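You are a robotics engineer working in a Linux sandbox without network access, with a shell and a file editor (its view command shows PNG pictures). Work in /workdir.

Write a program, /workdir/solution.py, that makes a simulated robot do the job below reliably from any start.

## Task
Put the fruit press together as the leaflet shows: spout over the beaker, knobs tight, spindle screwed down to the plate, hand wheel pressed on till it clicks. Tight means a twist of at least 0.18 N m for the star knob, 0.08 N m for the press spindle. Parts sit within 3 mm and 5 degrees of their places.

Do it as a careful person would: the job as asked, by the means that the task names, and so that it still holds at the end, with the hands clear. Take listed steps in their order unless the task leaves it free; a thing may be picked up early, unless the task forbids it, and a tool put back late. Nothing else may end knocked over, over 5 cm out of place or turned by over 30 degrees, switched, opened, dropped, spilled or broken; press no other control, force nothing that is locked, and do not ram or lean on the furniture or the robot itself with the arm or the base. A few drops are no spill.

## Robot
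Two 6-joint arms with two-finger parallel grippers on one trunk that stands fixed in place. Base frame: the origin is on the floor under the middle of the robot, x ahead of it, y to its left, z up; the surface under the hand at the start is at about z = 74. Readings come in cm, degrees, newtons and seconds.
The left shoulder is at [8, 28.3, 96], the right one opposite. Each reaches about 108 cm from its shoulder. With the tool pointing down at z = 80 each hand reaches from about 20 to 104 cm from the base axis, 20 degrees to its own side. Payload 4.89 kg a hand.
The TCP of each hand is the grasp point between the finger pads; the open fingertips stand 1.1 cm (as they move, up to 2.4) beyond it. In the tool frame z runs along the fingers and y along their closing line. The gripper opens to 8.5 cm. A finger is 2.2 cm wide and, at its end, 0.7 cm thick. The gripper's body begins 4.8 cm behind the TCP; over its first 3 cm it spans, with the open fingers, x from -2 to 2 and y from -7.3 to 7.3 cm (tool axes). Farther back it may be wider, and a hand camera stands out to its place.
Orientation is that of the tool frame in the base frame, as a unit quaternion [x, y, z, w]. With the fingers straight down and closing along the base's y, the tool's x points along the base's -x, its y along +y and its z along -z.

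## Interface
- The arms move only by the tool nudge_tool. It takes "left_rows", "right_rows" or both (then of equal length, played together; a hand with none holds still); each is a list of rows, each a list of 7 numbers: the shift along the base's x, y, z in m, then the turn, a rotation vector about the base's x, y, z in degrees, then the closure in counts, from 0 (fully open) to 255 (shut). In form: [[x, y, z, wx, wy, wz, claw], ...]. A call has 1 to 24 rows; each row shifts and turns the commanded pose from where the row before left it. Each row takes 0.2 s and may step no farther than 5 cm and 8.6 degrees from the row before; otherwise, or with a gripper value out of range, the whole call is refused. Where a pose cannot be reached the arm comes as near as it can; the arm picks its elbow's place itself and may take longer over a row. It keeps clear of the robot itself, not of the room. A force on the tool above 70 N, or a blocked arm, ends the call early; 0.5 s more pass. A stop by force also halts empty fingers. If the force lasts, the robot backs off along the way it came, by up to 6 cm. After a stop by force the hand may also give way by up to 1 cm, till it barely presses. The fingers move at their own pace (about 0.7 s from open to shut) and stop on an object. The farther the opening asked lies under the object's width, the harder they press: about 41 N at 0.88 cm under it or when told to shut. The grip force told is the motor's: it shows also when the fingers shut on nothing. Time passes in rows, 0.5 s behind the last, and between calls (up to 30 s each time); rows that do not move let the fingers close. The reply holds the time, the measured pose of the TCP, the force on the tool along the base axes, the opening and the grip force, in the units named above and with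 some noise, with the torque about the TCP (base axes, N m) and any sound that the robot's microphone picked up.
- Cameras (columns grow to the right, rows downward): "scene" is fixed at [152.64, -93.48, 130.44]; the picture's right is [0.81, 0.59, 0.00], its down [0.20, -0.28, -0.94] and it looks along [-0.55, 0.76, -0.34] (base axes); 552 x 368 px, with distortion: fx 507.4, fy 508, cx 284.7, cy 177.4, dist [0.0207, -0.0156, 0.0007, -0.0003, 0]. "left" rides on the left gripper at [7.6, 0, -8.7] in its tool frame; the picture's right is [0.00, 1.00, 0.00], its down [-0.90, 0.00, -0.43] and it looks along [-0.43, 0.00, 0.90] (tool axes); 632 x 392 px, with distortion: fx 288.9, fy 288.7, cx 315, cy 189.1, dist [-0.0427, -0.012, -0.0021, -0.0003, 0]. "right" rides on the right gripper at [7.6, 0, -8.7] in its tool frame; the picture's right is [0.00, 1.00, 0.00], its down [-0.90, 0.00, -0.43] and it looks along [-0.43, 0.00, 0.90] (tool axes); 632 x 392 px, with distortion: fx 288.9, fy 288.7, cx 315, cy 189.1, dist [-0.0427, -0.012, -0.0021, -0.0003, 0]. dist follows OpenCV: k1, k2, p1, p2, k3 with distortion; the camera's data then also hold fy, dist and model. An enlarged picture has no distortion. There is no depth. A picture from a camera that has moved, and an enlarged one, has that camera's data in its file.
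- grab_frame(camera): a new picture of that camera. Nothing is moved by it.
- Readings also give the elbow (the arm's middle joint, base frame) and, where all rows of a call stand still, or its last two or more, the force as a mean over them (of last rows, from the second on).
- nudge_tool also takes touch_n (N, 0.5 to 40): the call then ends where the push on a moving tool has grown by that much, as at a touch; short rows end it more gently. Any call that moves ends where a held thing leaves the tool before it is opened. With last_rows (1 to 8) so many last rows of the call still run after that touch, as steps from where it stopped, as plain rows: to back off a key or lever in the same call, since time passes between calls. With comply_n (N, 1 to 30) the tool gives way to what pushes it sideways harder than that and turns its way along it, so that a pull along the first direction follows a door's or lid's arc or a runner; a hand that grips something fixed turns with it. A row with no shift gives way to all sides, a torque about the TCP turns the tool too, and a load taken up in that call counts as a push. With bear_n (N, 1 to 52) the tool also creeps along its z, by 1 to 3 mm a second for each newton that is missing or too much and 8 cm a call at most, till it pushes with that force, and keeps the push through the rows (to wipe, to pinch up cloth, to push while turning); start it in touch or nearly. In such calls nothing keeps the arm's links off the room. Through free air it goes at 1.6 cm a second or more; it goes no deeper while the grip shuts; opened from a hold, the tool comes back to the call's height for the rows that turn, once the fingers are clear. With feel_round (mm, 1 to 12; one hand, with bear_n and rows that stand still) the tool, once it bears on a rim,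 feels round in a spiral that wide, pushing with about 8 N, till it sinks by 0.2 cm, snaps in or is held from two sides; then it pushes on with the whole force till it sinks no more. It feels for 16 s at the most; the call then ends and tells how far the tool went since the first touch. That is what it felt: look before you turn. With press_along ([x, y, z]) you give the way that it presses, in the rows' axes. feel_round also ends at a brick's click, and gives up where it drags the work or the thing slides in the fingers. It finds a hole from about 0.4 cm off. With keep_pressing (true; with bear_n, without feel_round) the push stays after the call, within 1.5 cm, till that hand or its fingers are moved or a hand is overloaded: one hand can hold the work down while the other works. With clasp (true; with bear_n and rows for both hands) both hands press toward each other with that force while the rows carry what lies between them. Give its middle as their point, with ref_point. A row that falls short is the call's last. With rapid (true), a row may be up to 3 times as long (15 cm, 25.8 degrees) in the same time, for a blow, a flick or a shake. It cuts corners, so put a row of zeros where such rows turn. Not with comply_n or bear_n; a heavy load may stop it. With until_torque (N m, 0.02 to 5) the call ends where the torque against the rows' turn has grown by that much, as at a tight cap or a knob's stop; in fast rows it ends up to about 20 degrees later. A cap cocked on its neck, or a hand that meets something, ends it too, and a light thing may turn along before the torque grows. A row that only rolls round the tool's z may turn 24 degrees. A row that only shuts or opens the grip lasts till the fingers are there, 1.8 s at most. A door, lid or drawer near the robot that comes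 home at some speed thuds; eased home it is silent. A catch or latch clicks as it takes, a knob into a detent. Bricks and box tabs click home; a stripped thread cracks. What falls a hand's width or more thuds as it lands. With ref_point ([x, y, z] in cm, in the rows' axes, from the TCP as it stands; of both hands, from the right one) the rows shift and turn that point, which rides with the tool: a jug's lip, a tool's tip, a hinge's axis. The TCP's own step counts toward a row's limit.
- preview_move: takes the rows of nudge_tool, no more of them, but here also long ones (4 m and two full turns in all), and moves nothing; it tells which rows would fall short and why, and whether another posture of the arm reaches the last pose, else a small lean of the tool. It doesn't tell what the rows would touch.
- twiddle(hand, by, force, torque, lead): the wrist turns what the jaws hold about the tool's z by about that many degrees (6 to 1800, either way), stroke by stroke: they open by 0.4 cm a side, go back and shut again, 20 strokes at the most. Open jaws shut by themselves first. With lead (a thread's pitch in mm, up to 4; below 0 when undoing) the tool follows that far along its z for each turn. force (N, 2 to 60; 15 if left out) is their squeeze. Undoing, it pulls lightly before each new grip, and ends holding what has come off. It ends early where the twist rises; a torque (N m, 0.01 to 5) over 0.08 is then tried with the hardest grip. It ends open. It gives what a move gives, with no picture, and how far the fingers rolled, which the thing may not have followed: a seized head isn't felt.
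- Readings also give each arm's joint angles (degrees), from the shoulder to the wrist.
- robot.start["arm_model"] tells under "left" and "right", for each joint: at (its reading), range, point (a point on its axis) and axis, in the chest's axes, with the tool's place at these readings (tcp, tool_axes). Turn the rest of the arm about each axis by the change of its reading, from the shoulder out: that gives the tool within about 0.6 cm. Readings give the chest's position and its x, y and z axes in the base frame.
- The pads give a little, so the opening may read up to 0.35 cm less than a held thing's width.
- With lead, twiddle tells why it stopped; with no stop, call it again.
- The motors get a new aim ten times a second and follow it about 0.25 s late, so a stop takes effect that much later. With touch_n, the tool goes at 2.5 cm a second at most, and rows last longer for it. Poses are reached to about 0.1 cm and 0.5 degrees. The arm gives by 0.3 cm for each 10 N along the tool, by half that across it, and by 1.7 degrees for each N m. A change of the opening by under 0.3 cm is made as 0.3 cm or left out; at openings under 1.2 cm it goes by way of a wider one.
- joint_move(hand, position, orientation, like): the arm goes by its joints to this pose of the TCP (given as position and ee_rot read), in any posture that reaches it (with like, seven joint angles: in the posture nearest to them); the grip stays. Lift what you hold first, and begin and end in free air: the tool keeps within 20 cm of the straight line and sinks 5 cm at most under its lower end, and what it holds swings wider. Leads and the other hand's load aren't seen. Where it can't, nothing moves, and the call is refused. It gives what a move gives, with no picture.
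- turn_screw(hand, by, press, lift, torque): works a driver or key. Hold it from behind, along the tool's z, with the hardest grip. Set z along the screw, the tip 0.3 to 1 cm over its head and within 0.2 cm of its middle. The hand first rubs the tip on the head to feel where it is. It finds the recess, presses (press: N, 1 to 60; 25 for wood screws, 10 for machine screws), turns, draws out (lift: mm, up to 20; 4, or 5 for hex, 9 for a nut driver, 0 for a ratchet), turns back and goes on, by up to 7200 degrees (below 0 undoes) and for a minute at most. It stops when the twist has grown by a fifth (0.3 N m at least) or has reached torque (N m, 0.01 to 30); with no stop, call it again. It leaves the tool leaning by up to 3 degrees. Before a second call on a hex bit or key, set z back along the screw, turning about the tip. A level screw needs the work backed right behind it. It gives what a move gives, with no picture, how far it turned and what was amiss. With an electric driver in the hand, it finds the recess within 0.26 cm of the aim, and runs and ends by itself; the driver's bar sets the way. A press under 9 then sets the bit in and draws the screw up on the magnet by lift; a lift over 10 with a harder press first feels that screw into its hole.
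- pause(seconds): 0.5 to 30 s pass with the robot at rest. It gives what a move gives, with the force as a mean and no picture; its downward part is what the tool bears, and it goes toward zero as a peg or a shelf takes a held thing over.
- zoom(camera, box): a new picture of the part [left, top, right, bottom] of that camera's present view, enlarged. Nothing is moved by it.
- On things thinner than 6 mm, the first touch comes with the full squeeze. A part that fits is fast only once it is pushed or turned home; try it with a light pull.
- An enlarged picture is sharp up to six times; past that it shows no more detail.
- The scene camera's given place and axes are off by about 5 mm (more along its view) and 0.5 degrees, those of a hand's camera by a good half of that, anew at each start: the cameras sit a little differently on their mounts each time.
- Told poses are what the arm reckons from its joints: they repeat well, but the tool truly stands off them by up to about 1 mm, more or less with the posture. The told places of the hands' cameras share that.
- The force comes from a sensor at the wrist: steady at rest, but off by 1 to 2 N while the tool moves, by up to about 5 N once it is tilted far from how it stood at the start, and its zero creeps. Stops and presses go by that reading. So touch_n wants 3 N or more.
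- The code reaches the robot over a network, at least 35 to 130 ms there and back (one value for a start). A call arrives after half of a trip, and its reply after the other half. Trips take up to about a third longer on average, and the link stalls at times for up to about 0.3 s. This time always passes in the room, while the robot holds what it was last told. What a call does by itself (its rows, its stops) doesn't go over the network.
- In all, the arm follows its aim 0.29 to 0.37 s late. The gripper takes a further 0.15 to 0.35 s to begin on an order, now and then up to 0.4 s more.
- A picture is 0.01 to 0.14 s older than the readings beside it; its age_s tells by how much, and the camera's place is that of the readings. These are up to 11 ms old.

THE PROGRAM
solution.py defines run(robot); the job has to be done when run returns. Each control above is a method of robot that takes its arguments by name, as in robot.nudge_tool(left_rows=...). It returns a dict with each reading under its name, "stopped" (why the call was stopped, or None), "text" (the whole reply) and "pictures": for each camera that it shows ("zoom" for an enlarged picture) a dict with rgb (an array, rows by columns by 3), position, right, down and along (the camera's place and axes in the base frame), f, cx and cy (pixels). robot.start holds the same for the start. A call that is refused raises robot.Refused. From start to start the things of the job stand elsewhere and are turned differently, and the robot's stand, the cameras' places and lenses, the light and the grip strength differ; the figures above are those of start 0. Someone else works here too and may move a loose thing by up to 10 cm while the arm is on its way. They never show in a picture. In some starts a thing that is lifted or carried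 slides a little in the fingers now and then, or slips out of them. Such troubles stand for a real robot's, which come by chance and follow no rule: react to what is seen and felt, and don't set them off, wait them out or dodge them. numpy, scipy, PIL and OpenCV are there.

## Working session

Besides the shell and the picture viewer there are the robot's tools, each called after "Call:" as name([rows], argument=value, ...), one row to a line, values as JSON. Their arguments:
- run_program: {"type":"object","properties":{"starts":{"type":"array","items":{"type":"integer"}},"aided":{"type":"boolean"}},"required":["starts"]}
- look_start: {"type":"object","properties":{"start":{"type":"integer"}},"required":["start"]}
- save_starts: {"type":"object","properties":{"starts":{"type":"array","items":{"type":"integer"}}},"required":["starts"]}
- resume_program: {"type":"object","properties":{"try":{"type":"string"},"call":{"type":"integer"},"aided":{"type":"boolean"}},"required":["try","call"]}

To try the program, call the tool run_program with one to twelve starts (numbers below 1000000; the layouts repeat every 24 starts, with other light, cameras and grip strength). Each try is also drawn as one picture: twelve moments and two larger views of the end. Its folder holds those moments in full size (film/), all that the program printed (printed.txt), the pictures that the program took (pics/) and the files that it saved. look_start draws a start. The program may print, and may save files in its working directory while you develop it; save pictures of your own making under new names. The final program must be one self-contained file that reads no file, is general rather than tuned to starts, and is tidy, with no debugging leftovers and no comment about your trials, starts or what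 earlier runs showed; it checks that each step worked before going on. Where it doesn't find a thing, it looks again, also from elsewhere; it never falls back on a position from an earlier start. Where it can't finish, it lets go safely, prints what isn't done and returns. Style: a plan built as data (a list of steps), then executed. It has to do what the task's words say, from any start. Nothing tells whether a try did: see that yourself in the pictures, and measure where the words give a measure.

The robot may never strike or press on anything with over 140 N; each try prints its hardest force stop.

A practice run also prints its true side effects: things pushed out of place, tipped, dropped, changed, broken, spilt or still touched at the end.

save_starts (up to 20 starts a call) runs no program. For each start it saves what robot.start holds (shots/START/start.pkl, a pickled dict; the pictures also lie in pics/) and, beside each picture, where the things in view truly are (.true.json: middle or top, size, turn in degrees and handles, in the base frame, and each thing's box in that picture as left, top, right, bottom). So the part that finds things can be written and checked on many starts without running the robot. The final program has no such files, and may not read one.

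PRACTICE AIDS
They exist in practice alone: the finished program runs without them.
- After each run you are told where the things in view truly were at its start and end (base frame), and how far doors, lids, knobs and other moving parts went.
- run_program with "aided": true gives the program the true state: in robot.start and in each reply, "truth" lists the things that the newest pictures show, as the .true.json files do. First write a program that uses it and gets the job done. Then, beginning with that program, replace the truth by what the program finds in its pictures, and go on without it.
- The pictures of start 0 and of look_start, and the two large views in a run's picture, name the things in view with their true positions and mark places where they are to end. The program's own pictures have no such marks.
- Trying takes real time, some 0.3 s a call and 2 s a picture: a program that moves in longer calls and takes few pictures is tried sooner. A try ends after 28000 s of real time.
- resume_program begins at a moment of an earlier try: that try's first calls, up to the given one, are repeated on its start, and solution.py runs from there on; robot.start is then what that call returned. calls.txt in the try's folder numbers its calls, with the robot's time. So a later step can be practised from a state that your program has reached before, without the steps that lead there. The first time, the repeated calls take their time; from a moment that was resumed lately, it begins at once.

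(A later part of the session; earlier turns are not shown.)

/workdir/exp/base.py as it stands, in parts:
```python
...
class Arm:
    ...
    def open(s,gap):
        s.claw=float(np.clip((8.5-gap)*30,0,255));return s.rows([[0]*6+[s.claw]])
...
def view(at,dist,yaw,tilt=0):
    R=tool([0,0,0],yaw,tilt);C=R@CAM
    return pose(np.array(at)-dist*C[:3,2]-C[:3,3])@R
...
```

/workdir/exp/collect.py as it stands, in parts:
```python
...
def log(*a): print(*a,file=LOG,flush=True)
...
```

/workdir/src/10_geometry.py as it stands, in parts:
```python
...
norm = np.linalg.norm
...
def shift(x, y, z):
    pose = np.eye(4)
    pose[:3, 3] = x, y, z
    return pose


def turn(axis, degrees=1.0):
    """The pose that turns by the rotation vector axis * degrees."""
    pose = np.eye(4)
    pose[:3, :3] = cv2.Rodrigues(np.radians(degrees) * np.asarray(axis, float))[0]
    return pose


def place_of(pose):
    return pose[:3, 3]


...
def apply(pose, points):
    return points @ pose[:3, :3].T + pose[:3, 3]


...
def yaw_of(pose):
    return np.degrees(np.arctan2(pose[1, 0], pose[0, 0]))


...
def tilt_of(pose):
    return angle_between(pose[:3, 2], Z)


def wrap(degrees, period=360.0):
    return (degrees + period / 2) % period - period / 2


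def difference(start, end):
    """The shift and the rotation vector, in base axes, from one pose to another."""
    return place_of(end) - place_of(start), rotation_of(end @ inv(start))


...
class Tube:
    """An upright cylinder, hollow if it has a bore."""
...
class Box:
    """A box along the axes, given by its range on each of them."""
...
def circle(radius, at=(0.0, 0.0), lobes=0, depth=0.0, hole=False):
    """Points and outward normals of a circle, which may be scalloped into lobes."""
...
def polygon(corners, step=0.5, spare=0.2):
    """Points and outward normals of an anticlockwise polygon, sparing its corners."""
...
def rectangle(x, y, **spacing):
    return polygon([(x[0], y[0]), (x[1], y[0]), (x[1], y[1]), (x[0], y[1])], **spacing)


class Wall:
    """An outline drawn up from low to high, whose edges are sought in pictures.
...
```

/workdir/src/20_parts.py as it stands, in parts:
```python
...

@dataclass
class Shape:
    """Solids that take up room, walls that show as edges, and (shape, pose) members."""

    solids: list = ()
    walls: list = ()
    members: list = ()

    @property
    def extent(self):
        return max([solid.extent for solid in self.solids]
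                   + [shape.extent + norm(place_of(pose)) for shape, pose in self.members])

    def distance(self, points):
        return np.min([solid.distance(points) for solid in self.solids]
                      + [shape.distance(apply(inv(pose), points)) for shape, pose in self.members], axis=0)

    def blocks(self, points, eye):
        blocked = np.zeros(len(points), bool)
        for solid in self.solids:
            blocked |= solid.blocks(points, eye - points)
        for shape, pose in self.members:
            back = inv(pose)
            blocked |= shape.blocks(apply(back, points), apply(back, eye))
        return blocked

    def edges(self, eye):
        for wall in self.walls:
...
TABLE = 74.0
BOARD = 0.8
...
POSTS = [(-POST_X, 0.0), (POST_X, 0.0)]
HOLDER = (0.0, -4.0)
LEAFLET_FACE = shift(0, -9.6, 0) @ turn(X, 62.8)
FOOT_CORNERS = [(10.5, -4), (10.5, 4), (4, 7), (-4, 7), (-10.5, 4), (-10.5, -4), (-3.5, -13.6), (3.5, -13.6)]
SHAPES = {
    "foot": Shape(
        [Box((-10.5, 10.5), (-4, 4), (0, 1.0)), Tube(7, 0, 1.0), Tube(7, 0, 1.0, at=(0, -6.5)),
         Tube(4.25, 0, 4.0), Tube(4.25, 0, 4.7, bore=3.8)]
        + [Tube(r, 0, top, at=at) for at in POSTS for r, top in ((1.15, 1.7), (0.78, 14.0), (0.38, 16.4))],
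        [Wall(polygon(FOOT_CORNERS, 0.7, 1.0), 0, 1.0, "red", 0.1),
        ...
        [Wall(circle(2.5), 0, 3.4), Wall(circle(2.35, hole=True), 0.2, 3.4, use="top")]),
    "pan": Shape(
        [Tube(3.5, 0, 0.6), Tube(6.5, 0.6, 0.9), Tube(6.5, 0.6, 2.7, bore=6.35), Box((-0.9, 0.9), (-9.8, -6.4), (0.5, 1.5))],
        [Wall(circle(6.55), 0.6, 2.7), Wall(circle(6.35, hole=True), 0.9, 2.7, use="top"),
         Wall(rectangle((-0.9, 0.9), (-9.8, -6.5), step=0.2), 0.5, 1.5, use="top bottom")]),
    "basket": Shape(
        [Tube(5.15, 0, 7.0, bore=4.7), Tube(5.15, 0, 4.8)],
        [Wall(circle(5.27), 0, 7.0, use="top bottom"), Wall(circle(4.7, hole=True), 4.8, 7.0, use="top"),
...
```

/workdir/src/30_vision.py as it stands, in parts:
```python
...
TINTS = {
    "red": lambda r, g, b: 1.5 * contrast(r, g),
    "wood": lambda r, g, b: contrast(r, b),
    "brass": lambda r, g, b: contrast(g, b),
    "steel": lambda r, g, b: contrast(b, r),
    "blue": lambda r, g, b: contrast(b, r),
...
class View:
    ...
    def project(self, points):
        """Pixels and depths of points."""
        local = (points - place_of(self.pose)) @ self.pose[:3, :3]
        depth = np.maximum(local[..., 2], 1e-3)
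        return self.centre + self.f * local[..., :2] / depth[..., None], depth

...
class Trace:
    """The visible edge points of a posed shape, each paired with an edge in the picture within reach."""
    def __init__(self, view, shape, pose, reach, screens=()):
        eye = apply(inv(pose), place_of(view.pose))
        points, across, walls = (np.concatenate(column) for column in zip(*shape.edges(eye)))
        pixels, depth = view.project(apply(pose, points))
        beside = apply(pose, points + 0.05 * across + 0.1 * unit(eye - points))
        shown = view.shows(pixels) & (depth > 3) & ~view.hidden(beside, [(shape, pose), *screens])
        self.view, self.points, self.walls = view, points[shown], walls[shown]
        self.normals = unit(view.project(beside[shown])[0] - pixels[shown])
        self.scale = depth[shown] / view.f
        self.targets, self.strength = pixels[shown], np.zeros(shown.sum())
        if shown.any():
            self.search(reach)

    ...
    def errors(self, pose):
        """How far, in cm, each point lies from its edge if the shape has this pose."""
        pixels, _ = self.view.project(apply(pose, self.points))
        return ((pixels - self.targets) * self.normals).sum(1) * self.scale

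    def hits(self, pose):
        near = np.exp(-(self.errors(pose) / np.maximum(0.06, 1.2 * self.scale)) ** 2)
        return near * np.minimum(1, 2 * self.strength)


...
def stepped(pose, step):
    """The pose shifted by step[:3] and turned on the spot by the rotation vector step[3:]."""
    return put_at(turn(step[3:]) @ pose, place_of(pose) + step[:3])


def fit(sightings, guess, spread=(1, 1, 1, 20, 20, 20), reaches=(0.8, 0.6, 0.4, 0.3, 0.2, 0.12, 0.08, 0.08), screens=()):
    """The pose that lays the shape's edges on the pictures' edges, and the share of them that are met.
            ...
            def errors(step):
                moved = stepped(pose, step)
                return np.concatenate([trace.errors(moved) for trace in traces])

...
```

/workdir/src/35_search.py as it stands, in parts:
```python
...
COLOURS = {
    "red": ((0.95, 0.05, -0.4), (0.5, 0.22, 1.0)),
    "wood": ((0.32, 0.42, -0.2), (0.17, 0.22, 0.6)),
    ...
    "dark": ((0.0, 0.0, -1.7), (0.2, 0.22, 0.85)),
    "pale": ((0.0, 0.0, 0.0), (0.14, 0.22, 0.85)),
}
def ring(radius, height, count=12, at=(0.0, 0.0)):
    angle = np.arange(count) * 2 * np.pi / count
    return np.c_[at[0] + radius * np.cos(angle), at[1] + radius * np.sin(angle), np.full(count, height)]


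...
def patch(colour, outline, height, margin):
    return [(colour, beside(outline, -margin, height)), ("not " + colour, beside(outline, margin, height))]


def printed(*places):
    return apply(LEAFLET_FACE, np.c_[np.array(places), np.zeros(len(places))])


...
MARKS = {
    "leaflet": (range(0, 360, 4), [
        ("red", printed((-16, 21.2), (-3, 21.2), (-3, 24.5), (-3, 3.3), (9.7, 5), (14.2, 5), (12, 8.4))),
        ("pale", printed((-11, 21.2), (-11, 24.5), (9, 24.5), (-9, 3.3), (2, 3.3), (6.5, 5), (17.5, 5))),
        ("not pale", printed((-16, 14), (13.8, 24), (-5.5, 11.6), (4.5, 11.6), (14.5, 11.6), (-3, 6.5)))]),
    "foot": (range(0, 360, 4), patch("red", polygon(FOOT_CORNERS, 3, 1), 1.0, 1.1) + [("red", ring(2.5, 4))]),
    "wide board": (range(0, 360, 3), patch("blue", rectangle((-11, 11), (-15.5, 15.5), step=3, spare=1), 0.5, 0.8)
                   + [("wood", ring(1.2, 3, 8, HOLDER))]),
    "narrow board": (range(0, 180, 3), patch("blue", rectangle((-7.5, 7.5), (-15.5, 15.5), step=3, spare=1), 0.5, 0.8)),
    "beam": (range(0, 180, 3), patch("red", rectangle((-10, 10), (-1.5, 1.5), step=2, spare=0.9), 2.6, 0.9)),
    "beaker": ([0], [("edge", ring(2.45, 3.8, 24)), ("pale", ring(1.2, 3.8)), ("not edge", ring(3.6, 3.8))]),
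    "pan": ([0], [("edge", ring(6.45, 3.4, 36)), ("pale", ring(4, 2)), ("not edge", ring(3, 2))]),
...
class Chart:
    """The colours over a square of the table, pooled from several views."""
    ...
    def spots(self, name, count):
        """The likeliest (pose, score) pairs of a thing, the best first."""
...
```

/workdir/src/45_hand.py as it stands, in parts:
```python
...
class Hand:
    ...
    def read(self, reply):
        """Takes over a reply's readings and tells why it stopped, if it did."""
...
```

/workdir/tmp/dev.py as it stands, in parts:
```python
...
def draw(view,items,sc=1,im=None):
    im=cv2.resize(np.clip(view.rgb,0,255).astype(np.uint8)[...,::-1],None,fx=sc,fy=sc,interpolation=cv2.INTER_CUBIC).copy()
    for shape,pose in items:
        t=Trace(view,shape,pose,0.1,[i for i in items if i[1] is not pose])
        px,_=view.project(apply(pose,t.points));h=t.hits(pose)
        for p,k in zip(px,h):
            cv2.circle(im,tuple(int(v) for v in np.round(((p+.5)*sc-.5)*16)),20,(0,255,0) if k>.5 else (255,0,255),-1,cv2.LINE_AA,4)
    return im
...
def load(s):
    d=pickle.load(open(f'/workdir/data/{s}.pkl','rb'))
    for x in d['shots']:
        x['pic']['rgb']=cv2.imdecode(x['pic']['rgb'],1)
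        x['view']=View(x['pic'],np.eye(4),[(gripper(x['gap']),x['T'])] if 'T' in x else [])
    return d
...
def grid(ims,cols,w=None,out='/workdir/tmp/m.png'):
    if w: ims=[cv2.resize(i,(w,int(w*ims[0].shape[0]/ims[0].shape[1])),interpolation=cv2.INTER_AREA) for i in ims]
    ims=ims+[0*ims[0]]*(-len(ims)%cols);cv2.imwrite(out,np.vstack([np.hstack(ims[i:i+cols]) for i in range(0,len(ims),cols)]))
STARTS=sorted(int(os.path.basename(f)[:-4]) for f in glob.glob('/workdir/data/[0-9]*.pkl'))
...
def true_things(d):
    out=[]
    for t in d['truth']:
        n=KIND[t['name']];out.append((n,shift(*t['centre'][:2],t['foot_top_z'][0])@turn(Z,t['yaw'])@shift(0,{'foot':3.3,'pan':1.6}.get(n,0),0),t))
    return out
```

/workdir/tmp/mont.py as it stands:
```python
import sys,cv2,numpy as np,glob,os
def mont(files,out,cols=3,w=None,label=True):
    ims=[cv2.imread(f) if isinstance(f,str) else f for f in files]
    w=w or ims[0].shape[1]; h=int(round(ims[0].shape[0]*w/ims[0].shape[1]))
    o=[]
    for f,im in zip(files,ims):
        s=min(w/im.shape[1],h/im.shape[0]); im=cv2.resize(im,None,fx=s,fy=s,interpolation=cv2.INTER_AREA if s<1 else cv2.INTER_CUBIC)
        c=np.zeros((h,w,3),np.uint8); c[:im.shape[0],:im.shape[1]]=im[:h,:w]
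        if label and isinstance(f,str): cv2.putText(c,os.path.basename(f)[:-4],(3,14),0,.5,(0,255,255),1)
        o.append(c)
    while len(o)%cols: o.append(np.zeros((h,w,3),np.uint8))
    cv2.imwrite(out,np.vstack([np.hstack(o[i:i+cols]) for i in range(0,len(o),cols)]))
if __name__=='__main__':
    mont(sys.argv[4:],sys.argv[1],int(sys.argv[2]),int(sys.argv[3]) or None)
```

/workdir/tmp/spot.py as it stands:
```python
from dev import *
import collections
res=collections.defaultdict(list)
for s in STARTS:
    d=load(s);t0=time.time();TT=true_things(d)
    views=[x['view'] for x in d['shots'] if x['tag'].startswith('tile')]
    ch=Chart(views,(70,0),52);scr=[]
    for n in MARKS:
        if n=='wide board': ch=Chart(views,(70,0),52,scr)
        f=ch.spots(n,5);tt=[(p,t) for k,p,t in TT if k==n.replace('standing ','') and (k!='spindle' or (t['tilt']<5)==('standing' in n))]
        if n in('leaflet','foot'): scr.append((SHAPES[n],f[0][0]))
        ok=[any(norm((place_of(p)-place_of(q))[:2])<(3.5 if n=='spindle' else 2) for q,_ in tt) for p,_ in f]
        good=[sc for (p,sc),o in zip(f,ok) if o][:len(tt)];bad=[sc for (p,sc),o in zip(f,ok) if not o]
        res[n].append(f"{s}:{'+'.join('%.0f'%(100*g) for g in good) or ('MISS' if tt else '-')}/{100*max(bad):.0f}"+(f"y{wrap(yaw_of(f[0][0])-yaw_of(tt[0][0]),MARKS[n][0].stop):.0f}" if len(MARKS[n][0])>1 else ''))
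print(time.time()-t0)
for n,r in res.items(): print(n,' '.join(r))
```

View /workdir/tmp/m.png

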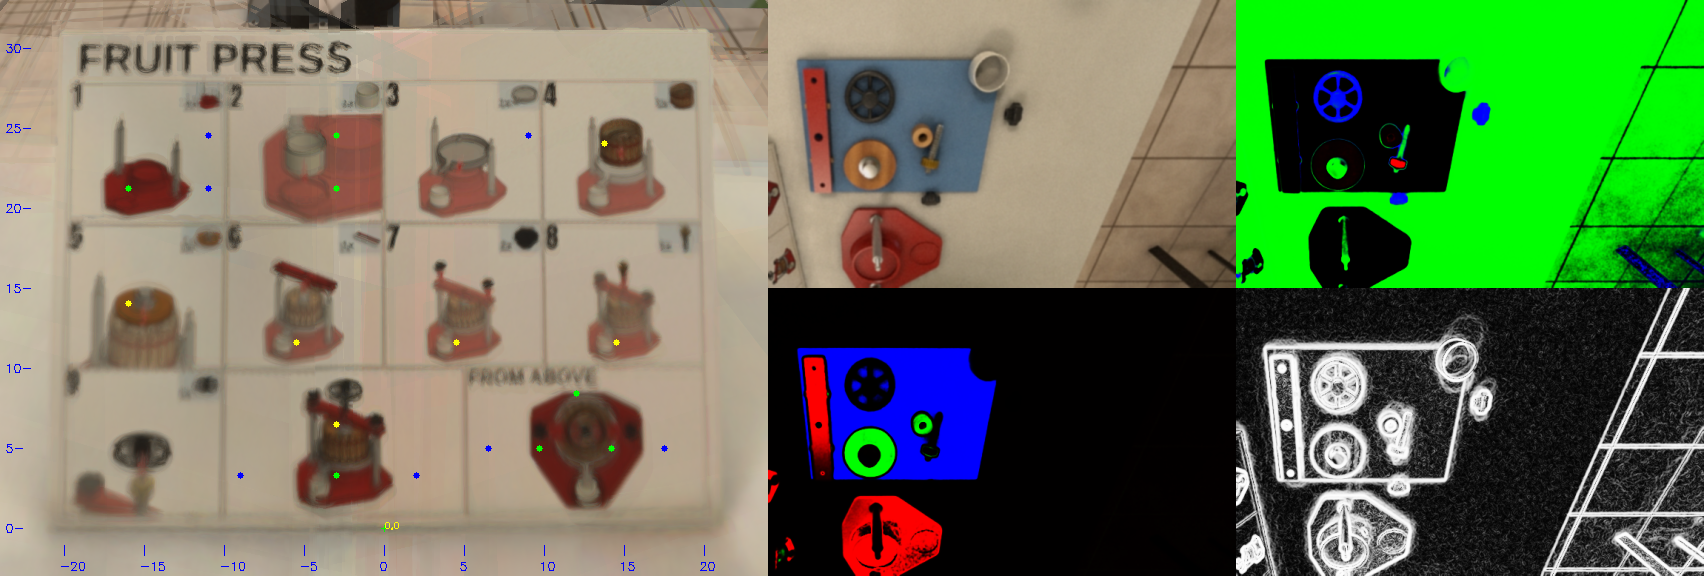

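```bash
cd /workdir; python3 - <<'E'
p='/workdir/src/35_search.py'; s=open(p).read()
s=s.replace('"red": ((0.95, 0.05, -0.4), (0.5, 0.22, 1.0))','"red": ((0.95, 0.04, -0.4), (0.68, 0.25, 1.3))')
s=s.replace('''    "pale": (''','''    "grey": ((0.0, 0.0, -0.6), (0.08, 0.1, 0.42)),
    "pale": (''')
a=s.index('    "leaflet": (range'); b=s.index('    "wide board"')
s=s[:a]+'''    "leaflet": (range(0, 360, 4), [
        ("red", printed((-14.8, 20.1), (-5, 19.8), (-2, 23.8), (5.5, 20), (15.5, 19.8), (-4, 10.6), (6, 10.6),
                        (16, 10.6), (-17, 1), (-2, 1.5), (10, 5.3), (15.5, 5.3))),
        ("pale", printed(*itertools.product((-8.7, 1.2, 8.8, 18.6), (13, 22)), (-7.5, 3), (3, 3), (7, 3), (18.5, 3)))]),
    "foot": (range(0, 360, 4), patch("red", polygon(FOOT_CORNERS, 3, 0.7), 1.0, 0.7)
             + [("not red", np.array([(x, y, 1.5) for x, y in POSTS]))]),
'''+s[b:]
s=s.replace('''[("edge", ring(2.45, 3.8, 24)), ("pale", ring(1.2, 3.8)), ("not edge", ring(3.6, 3.8))]''','''[("edge", ring(2.45, 3.8, 24)), ("pale", ring(2.0, 3.8)), ("grey", ring(1.2, 3.8))]''')
s+='''

class EdgeMap:
    """How near each pixel round a place lies to an edge of each of sixteen directions."""

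    DIRECTIONS = np.exp(2j * np.pi * np.arange(16) / 16).astype(np.complex64)

    def __init__(self, view, point):
        self.view, self.layers = view, {}
        self.scale = min(1.0, 9 * view.project(point)[1] / view.f)
        self.rgb = cv2.resize(view.rgb, None, fx=self.scale, fy=self.scale, interpolation=cv2.INTER_AREA)

    def layer(self, colour):
        if colour not in self.layers:
            shade = TINTS[colour](*np.moveaxis(self.rgb, 2, 0))[..., None] if colour else np.log(self.rgb + 25)
            down, right = np.gradient(shade, axis=(0, 1))
            slopes = -(right + 1j * down)
            slope = np.take_along_axis(slopes, np.abs(slopes).argmax(2)[..., None], 2)
            agreement = (slope * self.DIRECTIONS.conj()).real / (np.abs(slope) + 1e-6)
            agreement = np.maximum(agreement, 0) if colour else np.abs(agreement)
            strength = agreement ** 8 * np.abs(slope) ** 2 / (np.abs(slope) ** 2 + 0.03 ** 2)
            self.layers[colour] = cv2.blur(cv2.dilate(strength.astype(np.float32), np.ones((3, 3))), (3, 3))
        return self.layers[colour]

    def scores(self, shape, pose, offsets, screens):
        """For each offset of the pose, how many edge points find an edge; and how many there are."""
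        trace = Trace(self.view, shape, pose, 0, screens)
        every = slice(None, None, len(trace.points) // 70 + 1)
        pixels, _ = self.view.project(apply(pose, trace.points[every]) + offsets[:, None])
        column, row = np.clip(pixels * self.scale + self.scale / 2, 0, np.array(self.rgb.shape[1::-1]) - 1).astype(int).T
        way = np.round(np.arctan2(*trace.normals[every].T[::-1]) * 8 / np.pi).astype(int)[:, None]
        colours = np.array([wall.colour or "" for wall in trace.walls[every]])
        total = np.zeros(len(offsets))
        for colour in set(colours):
            own = colours == colour
            total += self.layer(colour)[row[own], column[own], way[own]].sum(0)
        return total, len(colours)


def leanings(most, step, yaws=(0,)):
    """Turns that lean an upright thing in all directions, by up to most degrees."""
    for tilt in np.arange(0, most + 1, step):
        count = max(1, round(360 * np.sin(np.radians(tilt)) / step))
        for bearing, yaw in itertools.product(np.arange(count) * 360 / count, yaws):
            yield turn(Z, bearing) @ turn(Y, tilt) @ turn(Z, yaw - bearing)


def ranked(maps, shape, poses, offsets, screens):
    """The poses, each at the best of the offsets, in the order of how well they meet edges."""
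    found = []
    for pose in poses:
        totals, counts = zip(*(edges.scores(shape, pose, offsets, screens) for edges in maps))
        scores = sum(totals) / (sum(counts) + 5)
        found.append((scores.max(), shift(*offsets[scores.argmax()]) @ pose))
    return [pose for _, pose in sorted(found, key=lambda pair: -pair[0])]


def height_over_table(shape, pose):
    return apply(pose, shape.corners)[:, 2].min() - TABLE


def settle(views, kind, spot, screens=()):
    """The pose of a thing that rests near a spot, however it lies, and how well its edges are met."""
    shape = kind.shape
    maps = [EdgeMap(view, place_of(spot)) for view in views]
    aside = np.arange(-1.5, 1.6, 0.3)
    offsets = np.array(list(itertools.product(aside, aside, np.arange(0, kind.perch + 0.1, 0.4))))
    poses = [spot @ lean @ shift(0, 0, -kind.middle) for lean in leanings(*kind.leanings)]
    poses = [shift(0, 0, -height_over_table(shape, pose)) @ pose for pose in poses]
    found = []
    for pose in ranked(maps, shape, poses, offsets, screens)[:8]:
        pose = ranked(maps, shape, [pose @ turn(Z, yaw) for yaw in kind.yaws], np.zeros((1, 3)), screens)[0]
        found.append(fit([(view, shape) for view in views], pose, reaches=(0.4, 0.3, 0.2, 0.15, 0.1, 0.08), screens=screens))
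    return max(found, key=lambda pair: pair[1])
'''
open(p,'w').write(s)
p='/workdir/src/30_vision.py'; s=open(p).read()
s=s.replace("        if shown.any():\n","        if reach and shown.any():\n")
open(p,'w').write(s)
p='/workdir/src/20_parts.py'; s=open(p).read()
s=s.replace("shift(0, -9.6, 0) @","shift(0, -9.6, 0.5) @")
s=s.replace('''    def distance(self, points):
        return np.min([solid''','''    @property
    def corners(self):
        return np.concatenate([wall.points + height * Z for wall in self.walls for height in (wall.low, wall.high)])

    def distance(self, points):
        return np.min([solid''')
s+='''

@dataclass
class Kind:
    """A kind of thing: its shape, and how it may lie."""

    shape: Shape
    middle: float = 0.0
    leanings: tuple = (0, 10)
    yaws: tuple = (0,)
    perch: float = BOARD


KINDS = {
    "foot": Kind(SHAPES["foot"], leanings=(0, 10, (-6, -3, 0, 3, 6)), perch=0),
    "wide board": Kind(SHAPES["wide board"], leanings=(0, 10, (-2, 0, 2)), perch=0),
    "narrow board": Kind(SHAPES["narrow board"], leanings=(0, 10, (-2, 0, 2)), perch=0),
    "beaker": Kind(SHAPES["beaker"], 2.8, (180, 15)),
    "pan": Kind(SHAPES["pan"], 2.5, (18, 6), range(0, 360, 3)),
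    "basket": Kind(SHAPES["basket"], 6.5, (18, 6)),
    "plate": Kind(SHAPES["plate"], 1.0, (180, 12)),
    "beam": Kind(SHAPES["beam"], 1.4, (15, 5, (-4, -2, 0, 2, 4)), perch=2 * BOARD),
    "knob": Kind(SHAPES["knob"], 1.3, (180, 18), (0, 15, 30, 45)),
    "spindle": Kind(SHAPES["spindle"], 6.3, (108, 9)),
    "wheel": Kind(SHAPES["wheel"], 0.8, (180, 12)),
}
'''
open(p,'w').write(s)
E
cd tmp; python3 spot.py | grep -E "^(leaf|foot|wide|narr|beak|wheel|knob)"
cat > sett.py <<'E'
from dev import *
from multiprocessing import Pool
cv2.setNumThreads(1)
M=pickle.load(open('/workdir/data/mounts.pkl','rb'))
only=sys.argv[1:]
def one(s):
    d=load(s);TT=true_things(d);out=[]
    sh=[x for x in d['shots'] if x['tag'] in KINDS and x['tag']!='foot']
    for a,b in zip(sh[::2],sh[1::2]):
        n=a['tag']
        if only and n not in only: continue
        views=[a['view'],b['view']]
        for v in views: v.pose=v.told@M[s,a['cam']][0]
        _,p,t=min([q for q in TT if q[0]==n],key=lambda q:norm(views[0].project(np.array(q[2]['centre']))[0]-views[0].size/2))
        t0=time.time();scr=[(SHAPES[k],q) for k,q,_ in TT if k in('foot','leaflet')]
        ch=Chart(views,t['centre'],14,scr)
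        c=ch.spots(n,3)+(ch.spots('standing spindle',3) if n=='spindle' else [])
        c=[q for q in c if norm(place_of(q[0])[:2]-t['centre'][:2])<5]
        sp,sc0=max(c,key=lambda q:q[1]);pose,sc=settle(views,KINDS[n],sp,scr)
        P=apply(pose,SHAPES[n].corners);C=SHAPES[n].corners;mid=apply(pose,(C.min(0)+C.max(0))/2)
        out.append(dict(s=s,n=n,pose=pose,sc=sc,sc0=sc0,err=mid-t['centre'],dt=tilt_of(pose)-t['tilt'],t=time.time()-t0,truth=t,idx=[i for i,x in enumerate(d['shots']) if x is a or x is b]))
    return out
if __name__=='__main__':
    R=sum(Pool(2).map(one,STARTS),[])
    if not only: pickle.dump(R,open('/workdir/data/fits.pkl','wb'))
    for n in KINDS:
        r=[x for x in R if x['n']==n]
        if not r: continue
        E=np.array([x['err'] for x in r]);print(n,'t %.1f'%np.mean([x['t'] for x in r]),'spot',np.percentile([x['sc0'] for x in r],[0,50]).round(2),'score',np.percentile([x['sc'] for x in r],[0,50]).round(2),'err med',np.median(E,0).round(2),np.median(abs(E),0).round(2))
        for x in r:
            dy=wrap(yaw_of(x['pose'])-x['truth']['yaw'],180 if n=='beam' else 360) if n in('pan','beam') else 0
            if norm(x['err'])>.3 or abs(x['dt'])>2.5 or abs(dy)>2: print('   ',x['s'],x['err'].round(2),'tilt',x['truth']['tilt'],round(x['dt'],1),'yaw',round(dy,1),'sc',round(x['sc'],2))
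E
OMP_NUM_THREADS=1 python3 sett.py
```

```text
leaflet 0:56/36y2 2:54/36y-3 4:54/37y2 9:56/36y-3 10:66/39y-1 11:58/35y2 13:64/38y-1 14:57/36y2 17:74/39y0 19:50/38y0 20:61/38y-1 21:67/36y0 22:62/37y1 23:67/38y2
foot 0:47/41y-2 2:46/31y-2 4:49/33y2 9:55/36y2 10:62/40y1 11:49/30y1 13:52/31y0 14:44/31y5 17:58/32y-2 19:52/38y-2 20:53/35y2 21:62/35y-4 22:62/40y0 23:60/38y2
wide board 0:31/25y-174 2:32/20y0 4:28/22y0 9:25/24y-177 10:38/32y0 11:34/27y0 13:49/25y0 14:58/35y0 17:47/27y0 19:43/24y0 20:42/28y0 21:59/32y0 22:45/30y0 23:34/35y-90
narrow board 0:63/57y0 2:57/49y0 4:47/53y6 9:56/58y1 10:65/63y0 11:64/56y0 13:53/54y1 14:61/65y-2 17:67/61y0 19:63/57y0 20:67/60y0 21:68/57y-1 22:68/54y0 23:54/60y1
beaker 0:46/22 2:33/39 4:54/25 9:48/23 10:61/32 11:51/31 13:59/21 14:50/22 17:44/31 19:57/28 20:46/27 21:58/25 22:52/30 23:51/25
wheel 0:57/47 2:31/42 4:MISS/49 9:46/9 10:79/32 11:58/23 13:54/42 14:56/44 17:62/18 19:46/22 20:62/44 21:55/53 22:55/45 23:61/46
knob 0:91+90/49 2:79+75/73 4:74+65/86 9:95+95/56 10:93+87/47 11:96+95/47 13:93+89/65 14:96+92/65 17:93+92/47 19:90+87/52 20:88+80/51 21:96+92/51 22:88+87/43 23:96+91/74
beaker t 1.1 spot [0.16 0.3 ] score [0.6  0.83] err med [ 0.02 -0.01  0.01] [0.11 0.06 0.04]
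    2 [ 0.25 -0.07 -0.25] tilt 20 -1.4 yaw 0 sc 0.6
pan t 4.4 spot [0.41 0.57] score [0.52 0.57] err med [0.   0.04 0.21] [0.1  0.13 0.21]
    2 [-0.03 -0.04  0.18] tilt 0 3.1 yaw -1.5 sc 0.55
    4 [0.11 0.14 0.31] tilt 0 1.9 yaw -1.5 sc 0.57
    11 [-0.07  0.05  0.44] tilt 0 2.7 yaw 0.3 sc 0.58
    13 [0.   0.2  0.38] tilt 0 3.0 yaw 0.1 sc 0.57
    14 [ 0.16 -0.07  0.07] tilt 0 0.7 yaw 2.2 sc 0.58
    17 [-0.18  0.03  0.16] tilt 0 2.9 yaw -0.5 sc 0.64
    20 [ 0.21 -0.16  0.31] tilt 0 2.3 yaw 0.7 sc 0.58
    21 [-0.22  0.13  0.39] tilt 0 3.4 yaw 0.2 sc 0.6
    22 [-0.15 -0.01  0.21] tilt 0 3.6 yaw 0.8 sc 0.52
    23 [0.01 0.25 0.37] tilt 0 2.5 yaw -0.6 sc 0.57
basket t 0.8 spot [0.39 0.49] score [0.61 0.71] err med [-0.    0.09 -0.04] [0.06 0.11 0.04]
plate t 1.9 spot [0.87 0.92] score [0.74 0.84] err med [ 0.01 -0.    0.02] [0.07 0.05 0.02]
beam t 1.8 spot [0.72 0.83] score [0.63 0.78] err med [ 0.01  0.03 -0.01] [0.12 0.07 0.03]
    2 [ 0.16 -0.03 -0.02] tilt 0 2.6 yaw -0.0 sc 0.75
    4 [ 0.03  0.01 -0.01] tilt 0 7.7 yaw 0.1 sc 0.65
    10 [ 0.24  0.01 -0.03] tilt 0 7.6 yaw 0.1 sc 0.83
    14 [-0.    0.17 -0.05] tilt 180 -177.7 yaw 0.1 sc 0.89
    22 [-0.14  0.11  0.02] tilt 10 2.8 yaw -0.1 sc 0.87
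knob t 1.0 spot [0.48 0.88] score [0.57 0.83] err med [-0.02  0.02  0.03] [0.13 0.07 0.05]
    2 [ 0.13 -0.    0.03] tilt 0 3.0 yaw 0 sc 0.75
    2 [0.01 0.01 0.07] tilt 0 6.0 yaw 0 sc 0.57
    10 [-0.1   0.21  0.71] tilt 0 128.9 yaw 0 sc 0.62
    17 [0.16 0.09 0.16] tilt 0 4.4 yaw 0 sc 0.75
    19 [ 0.37 -0.07  0.14] tilt 0 29.8 yaw 0 sc 0.57
    21 [ 0.16 -0.15  0.08] tilt 0 34.7 yaw 0 sc 0.57
    22 [ 0.26  0.01 -0.12] tilt 0 41.8 yaw 0 sc 0.62
    23 [ 0.21 -0.14  0.07] tilt 0 31.9 yaw 0 sc 0.6
spindle t 2.1 spot [0.54 0.74] score [0.55 0.68] err med [-0.01 -0.    0.01] [0.08 0.06 0.03]
    14 [-0.18  0.15  0.15] tilt 81 5.0 yaw 0 sc 0.57
wheel t 1.8 spot [0.46 0.61] score [0.5  0.76] err med [-0.01  0.02  0.13] [0.1  0.05 0.14]
    0 [-0.13  0.04 -0.07] tilt 0 3.8 yaw 0 sc 0.72
    2 [-0.07 -0.   -0.12] tilt 0 7.6 yaw 0 sc 0.5
    4 [-0.06  0.02 -0.01] tilt 0 2.9 yaw 0 sc 0.65
    23 [-0.   -0.09 -1.46] tilt 0 179.7 yaw 0 sc 0.79
```

```bash
cd /workdir/tmp; cat > show.py <<'E'
from dev import *
M=pickle.load(open('/workdir/data/mounts.pkl','rb'));R=pickle.load(open('/workdir/data/fits.pkl','rb'))
ims=[]
for a in sys.argv[1:]:
    n,s=a.split(':');s=int(s);d=load(s)
    r=max([x for x in R if x['n']==n and x['s']==s],key=lambda x:abs(x['dt']))
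    for i in r['idx']:
        x=d['shots'][i];v=x['view'];v.pose=v.told@M[s,x['cam']][0]
        px=v.project(apply(r['pose'],SHAPES[n].corners))[0];c=(px.min(0)+px.max(0))/2;h=(px.max(0)-px.min(0)).max()*.62;sc=int(np.ceil(150/h))
        im=draw(v,[(SHAPES[n],r['pose'])],sc);ims.append(cv2.resize(cv2.getRectSubPix(im,(int(2*h*sc),)*2,tuple(c*sc)),(300,300),interpolation=cv2.INTER_AREA));cv2.putText(ims[-1],a,(3,14),0,.5,(0,255,255))
grid(ims,6)
E
python3 show.py knob:10 knob:19 knob:22 knob:2 wheel:2 wheel:23 pan:21 pan:11 beam:10
```

```text
(no output)
```

View /workdir/tmp/m.png

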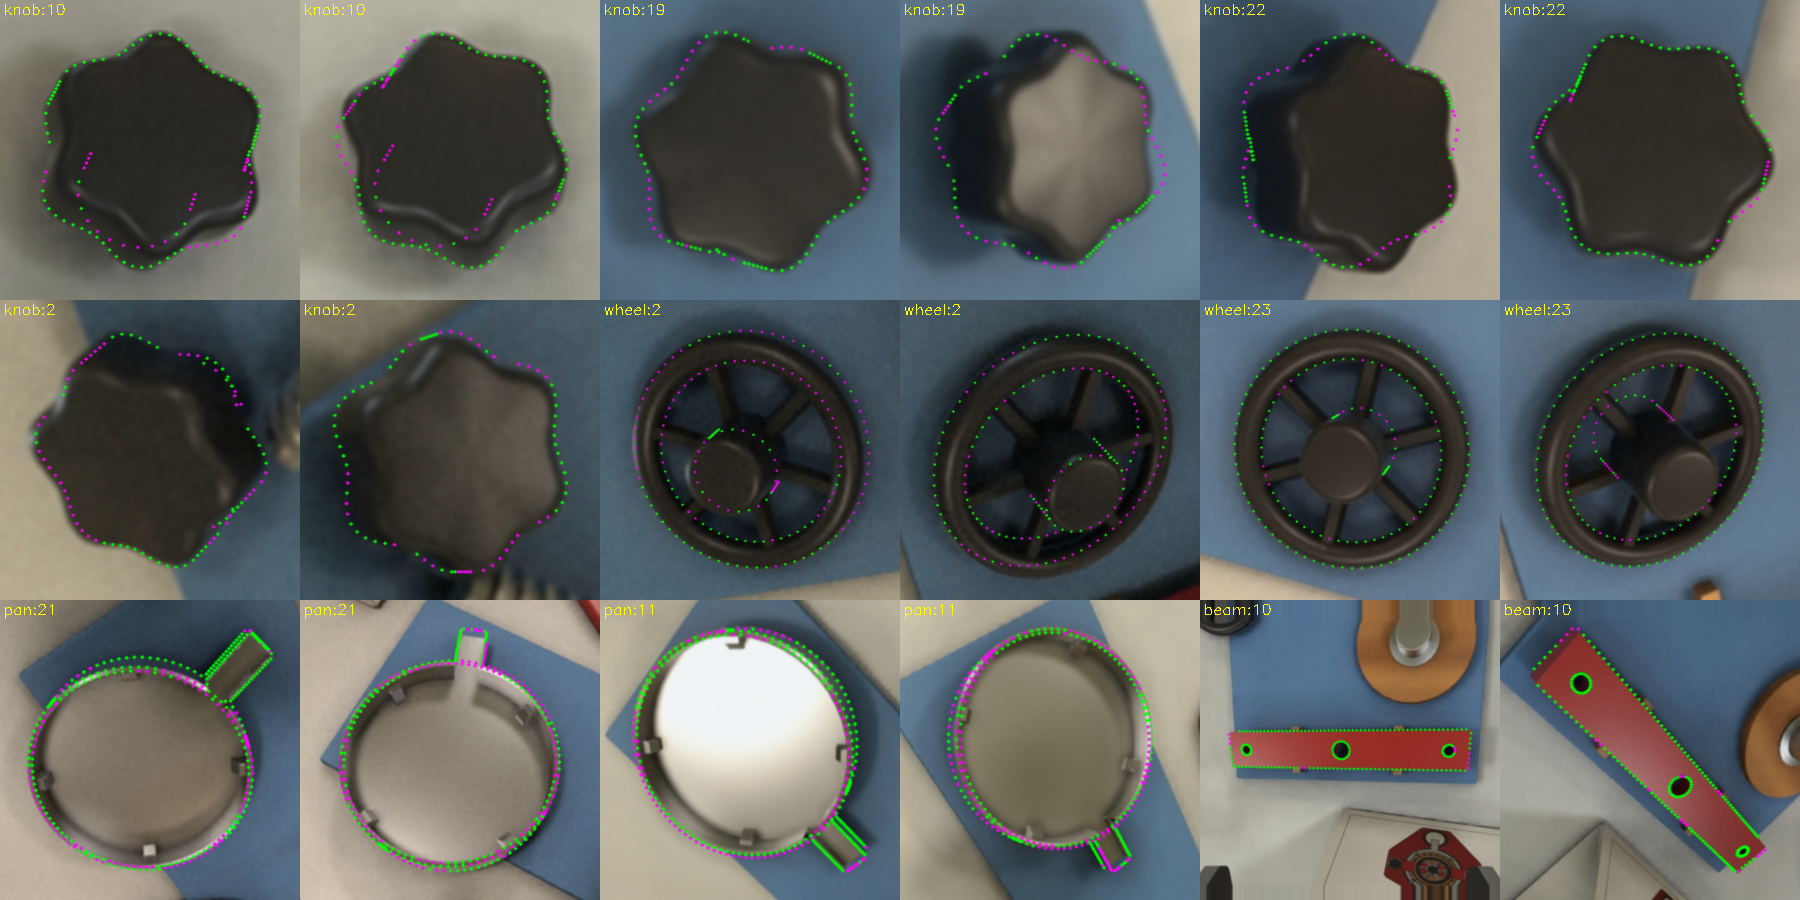

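```bash
cd /workdir; python3 - <<'E'
p='/workdir/src/20_parts.py'; s=open(p).read()
a=s.index('    "pan": Shape('); b=s.index('    "basket": Shape(')
s=s[:a]+'''    "pan": Shape(
        [Tube(3.5, 0, 0.6), Tube(6.5, 0.6, 1.0), Tube(6.5, 0.6, 2.7, bore=6.35), Box((-0.85, 0.85), (-9.7, -6.4), (0.9, 1.9))]
        + [Tube(0.45, 1.0, 2.0, at=at) for at in LUGS],
        [Wall(circle(6.55), 0.7, 2.7), Wall(circle(6.3, hole=True), 1.1, 2.7, use="top"),
         Wall(rectangle((-0.9, 0.9), (-9.8, -6.5), step=0.3), 0.9, 1.9, use="top")]),
'''+s[b:]
s=s.replace("HOLDER =","LUGS = list(itertools.product((-4.2, 4.2), repeat=2))\nHOLDER =")
open(p,'w').write(s)
E
cat > tmp/dims.py <<'E'
from dev import *
import scipy.sparse as sp, scipy.sparse.linalg as spl
M=pickle.load(open('/workdir/data/mounts.pkl','rb'));R=pickle.load(open('/workdir/data/fits.pkl','rb'))
obs=[];poses={};mounts={};st={}
for s in STARTS:
    d=load(s)
    for i,x in enumerate(d['shots']):
        if x['tag']=='foot': obs.append((x['view'],(s,x['cam']),(s,i),'foot',(s,x['cam'])));poses[s,x['cam']]=shift(*place_of(M[s,x['cam']][1])[:2],74)@turn(Z,yaw_of(M[s,x['cam']][1]));mounts[s,x['cam']]=np.concatenate(difference(np.eye(4),M[s,x['cam']][0]))
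    for k,r in enumerate(R):
        if r['s']!=s or abs(r['dt'])>8: continue
        if r['truth']['tilt']==0: poses[k]=shift(*place_of(r['pose'])[:2],r['truth']['foot_top_z'][0])@turn(Z,yaw_of(r['pose']))
        else: poses[k]=r['pose']
        for i in r['idx']: obs.append((d['shots'][i]['view'],(s,d['shots'][i]['cam']),(s,i),r['n'],k))
idx={};sig=[];acc={}
def col(k,s):
    if k not in idx: idx[k]=len(sig);sig.append(s)
    return idx[k]
for o in obs: st[o[2]]=np.zeros(6)
def setv(v,c,s,dm=np.zeros(6),ds=np.zeros(6)):
    m=mounts[c]+dm;v.pose=stepped(v.told,st[s]+ds)@shift(*m[:3])@turn(m[3:])
for reach in (.3,.25,.2,.15,.12,.1,.1,.08,.08):
    rows=[];hit={}
    for v,c,s,n,k in obs:
        shape,pose=SHAPES[n],poses[k];setv(v,c,s);t=Trace(v,shape,pose,reach);e=t.errors(pose);J={};h=t.hits(pose)
        for i,d in enumerate(np.eye(6)*1e-3):
            setv(v,c,s,dm=d);J[col(('m',c,i),.25)]=(t.errors(pose)-e)/1e-3
            setv(v,c,s,ds=d);J[col(('s',s,i),.05)]=(t.errors(pose)-e)/1e-3
        setv(v,c,s)
        for i in ((0,1,5) if tilt_of(pose)<.01 else range(6)): J[col(('p',k,i),3)]=(t.errors(stepped(pose,np.eye(6)[i]*1e-3))-e)/1e-3
        P=t.points.copy()
        for i,w in enumerate(shape.walls):
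            m=t.walls==w
            if not m.any(): continue
            near=np.argmin(norm(P[:,None,:2]-w.points[None,:,:2],axis=2),1)
            def dd(d):
                t.points=P+1e-3*d;return (t.errors(pose)-e)/1e-3*m
            top=P[:,2]>(w.low+w.high)/2;hit.setdefault((n,i),[[],[]]);hit[n,i][0]+=list(h[m&~top]);hit[n,i][1]+=list(h[m&top])
            J[col(('w',n,i,0),.2)]=dd(w.normals[near]);J[col(('w',n,i,1),.2)]=dd(Z)*~top;J[col(('w',n,i,2),.2)]=dd(Z)*top
            if norm(w.points.mean(0))>1:
                J[col(('w',n,i,3),.2)]=dd(X);J[col(('w',n,i,4),.2)]=dd(Y)
        rows.append((J,e,t.strength))
    H=np.diag(1/np.array(sig)**2);g=np.zeros(len(sig))
    for k,i in idx.items(): g[i]=H[i,i]*(mounts[k[1]][k[2]] if k[0]=='m' else st[k[1]][k[2]] if k[0]=='s' else acc.get(k,0) if k[0]=='w' else 0)
    for J,e,s in rows:
        w=np.sqrt(s)/(1+(e/(reach/2))**2)/(1.0*reach);A=np.array(list(J.values())).T*w[:,None];I=list(J)
        H[np.ix_(I,I)]+=A.T@A;g[I]+=A.T@(e*w)
    x=-spl.spsolve(sp.csc_matrix(H),g)
    for k,i in idx.items():
        if k[0]=='m': mounts[k[1]][k[2]]+=x[i]
        elif k[0]=='s': st[k[1]][k[2]]+=x[i]
        elif k[0]=='p': poses[k[1]]=stepped(poses[k[1]],np.eye(6)[k[2]]*x[i])
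        else:
            w=SHAPES[k[1]].walls[k[2]];acc[k]=acc.get(k,0)+x[i]
            if k[3]==0: w.points=w.points+x[i]*w.normals
            elif k[3]==1: w.low+=x[i]
            elif k[3]==2: w.high+=x[i]
            else: w.points=w.points+x[i]*np.eye(3)[k[3]-3]
print('mount mean',np.mean(list(mounts.values()),0),'sd',np.std(list(mounts.values()),0),'station sd',np.std(list(st.values()),0))
for n,shape in SHAPES.items():
    for i,w in enumerate(shape.walls):
        if (n,i) in hit: c=w.points.mean(0);print(n,i,'r %.2f (dr %.2f) low %.2f high %.2f'%(norm(w.points-c,axis=1).max(),acc.get(('w',n,i,0),0),w.low,w.high),np.round([acc.get(('w',n,i,j),0) for j in (3,4)],2) if norm(c)>1 else '',[round(float(np.mean(h)),2) for h in hit[n,i] if h])
E
cd tmp; python3 dims.py
```

```text
mount mean [ 0.053 -0.008 -0.003 -0.085  0.05  -0.071] sd [0.226 0.166 0.338 0.177 0.159 0.152] station sd [0.011 0.013 0.013 0.009 0.008 0.005]
foot 0 r 11.77 (dr -0.06) low 0.14 high 1.08 [-0.    0.01] [0.66, 0.88]
foot 1 r 4.21 (dr -0.07) low 1.80 high 4.76  [0.83]
foot 2 r 3.80 (dr -0.02) low 4.00 high 4.45  [0.54]
foot 3 r 2.76 (dr -0.02) low 1.00 high 1.21 [-0.   -0.03] [0.72]
foot 4 r 1.22 (dr 0.02) low 1.90 high 1.93 [ 0.01 -0.  ] [0.85, 0.81]
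foot 5 r 1.22 (dr 0.02) low 1.89 high 1.95 [-0.01  0.  ] [0.86, 0.8]
foot 6 r 0.79 (dr -0.01) low 2.00 high 13.98 [-0.    0.01] [0.76, 0.79]
foot 7 r 0.79 (dr -0.01) low 2.10 high 13.98 [0.01 0.01] [0.77, 0.79]
foot 8 r 0.39 (dr 0.00) low 14.09 high 16.32 [0.01 0.  ] [0.74, 0.8]
foot 9 r 0.39 (dr 0.00) low 13.99 high 16.35 [-0.    0.01] [0.71, 0.78]
beaker 0 r 2.50 (dr 0.00) low 0.24 high 3.41  [0.93, 0.89]
beaker 1 r 2.32 (dr 0.03) low 0.20 high 3.40  [0.96]
pan 0 r 6.59 (dr 0.04) low 0.72 high 2.68  [0.76, 0.83]
pan 1 r 6.28 (dr 0.02) low 1.10 high 2.68  [0.8]
pan 2 r 1.80 (dr 0.01) low 0.90 high 1.77 [-0.01  0.04] [0.72]
basket 0 r 5.24 (dr -0.03) low 0.05 high 6.94  [0.77, 0.8]
basket 1 r 4.72 (dr -0.02) low 4.80 high 6.94  [0.84]
basket 2 r 5.38 (dr -0.02) low 0.80 high 1.85  [0.75, 0.76]
basket 3 r 5.38 (dr -0.02) low 5.20 high 6.19  [0.8, 0.78]
plate 0 r 4.55 (dr 0.00) low 0.16 high 0.97  [0.95, 0.97]
plate 1 r 1.91 (dr 0.01) low 1.17 high 1.19  [0.95, 0.93]
plate 2 r 1.28 (dr -0.02) low 1.17 high 3.21  [0.87, 0.8]
beam 0 r 10.13 (dr 0.05) low -0.04 high 1.23  [0.76, 0.87]
beam 1 r 0.71 (dr 0.01) low 0.00 high 1.36  [0.93]
beam 2 r 0.43 (dr 0.02) low 0.00 high 1.35 [-0.01  0.01] [0.89]
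beam 3 r 0.44 (dr 0.01) low 0.00 high 1.37 [0.   0.01] [0.93]
knob 0 r 1.75 (dr 0.00) low 0.83 high 2.07  [0.81, 0.94]
knob 1 r 0.85 (dr 0.00) low 0.02 high 0.80  [0.83, 0.97]
spindle 0 r 0.69 (dr 0.01) low 0.05 high 5.70  [0.59, 0.6]
spindle 1 r 1.48 (dr -0.00) low 5.73 high 6.97  [0.7, 0.79]
spindle 2 r 0.50 (dr 0.00) low 6.89 high 8.13  [0.75, 0.79]
wheel 0 r 3.94 (dr -0.01) low 0.25 high 1.18  [0.97, 0.97]
wheel 1 r 3.03 (dr 0.02) low 0.30 high 1.18  [0.75, 0.74]
wheel 2 r 1.27 (dr -0.03) low 1.01 high 2.74  [0.63, 0.69]
```

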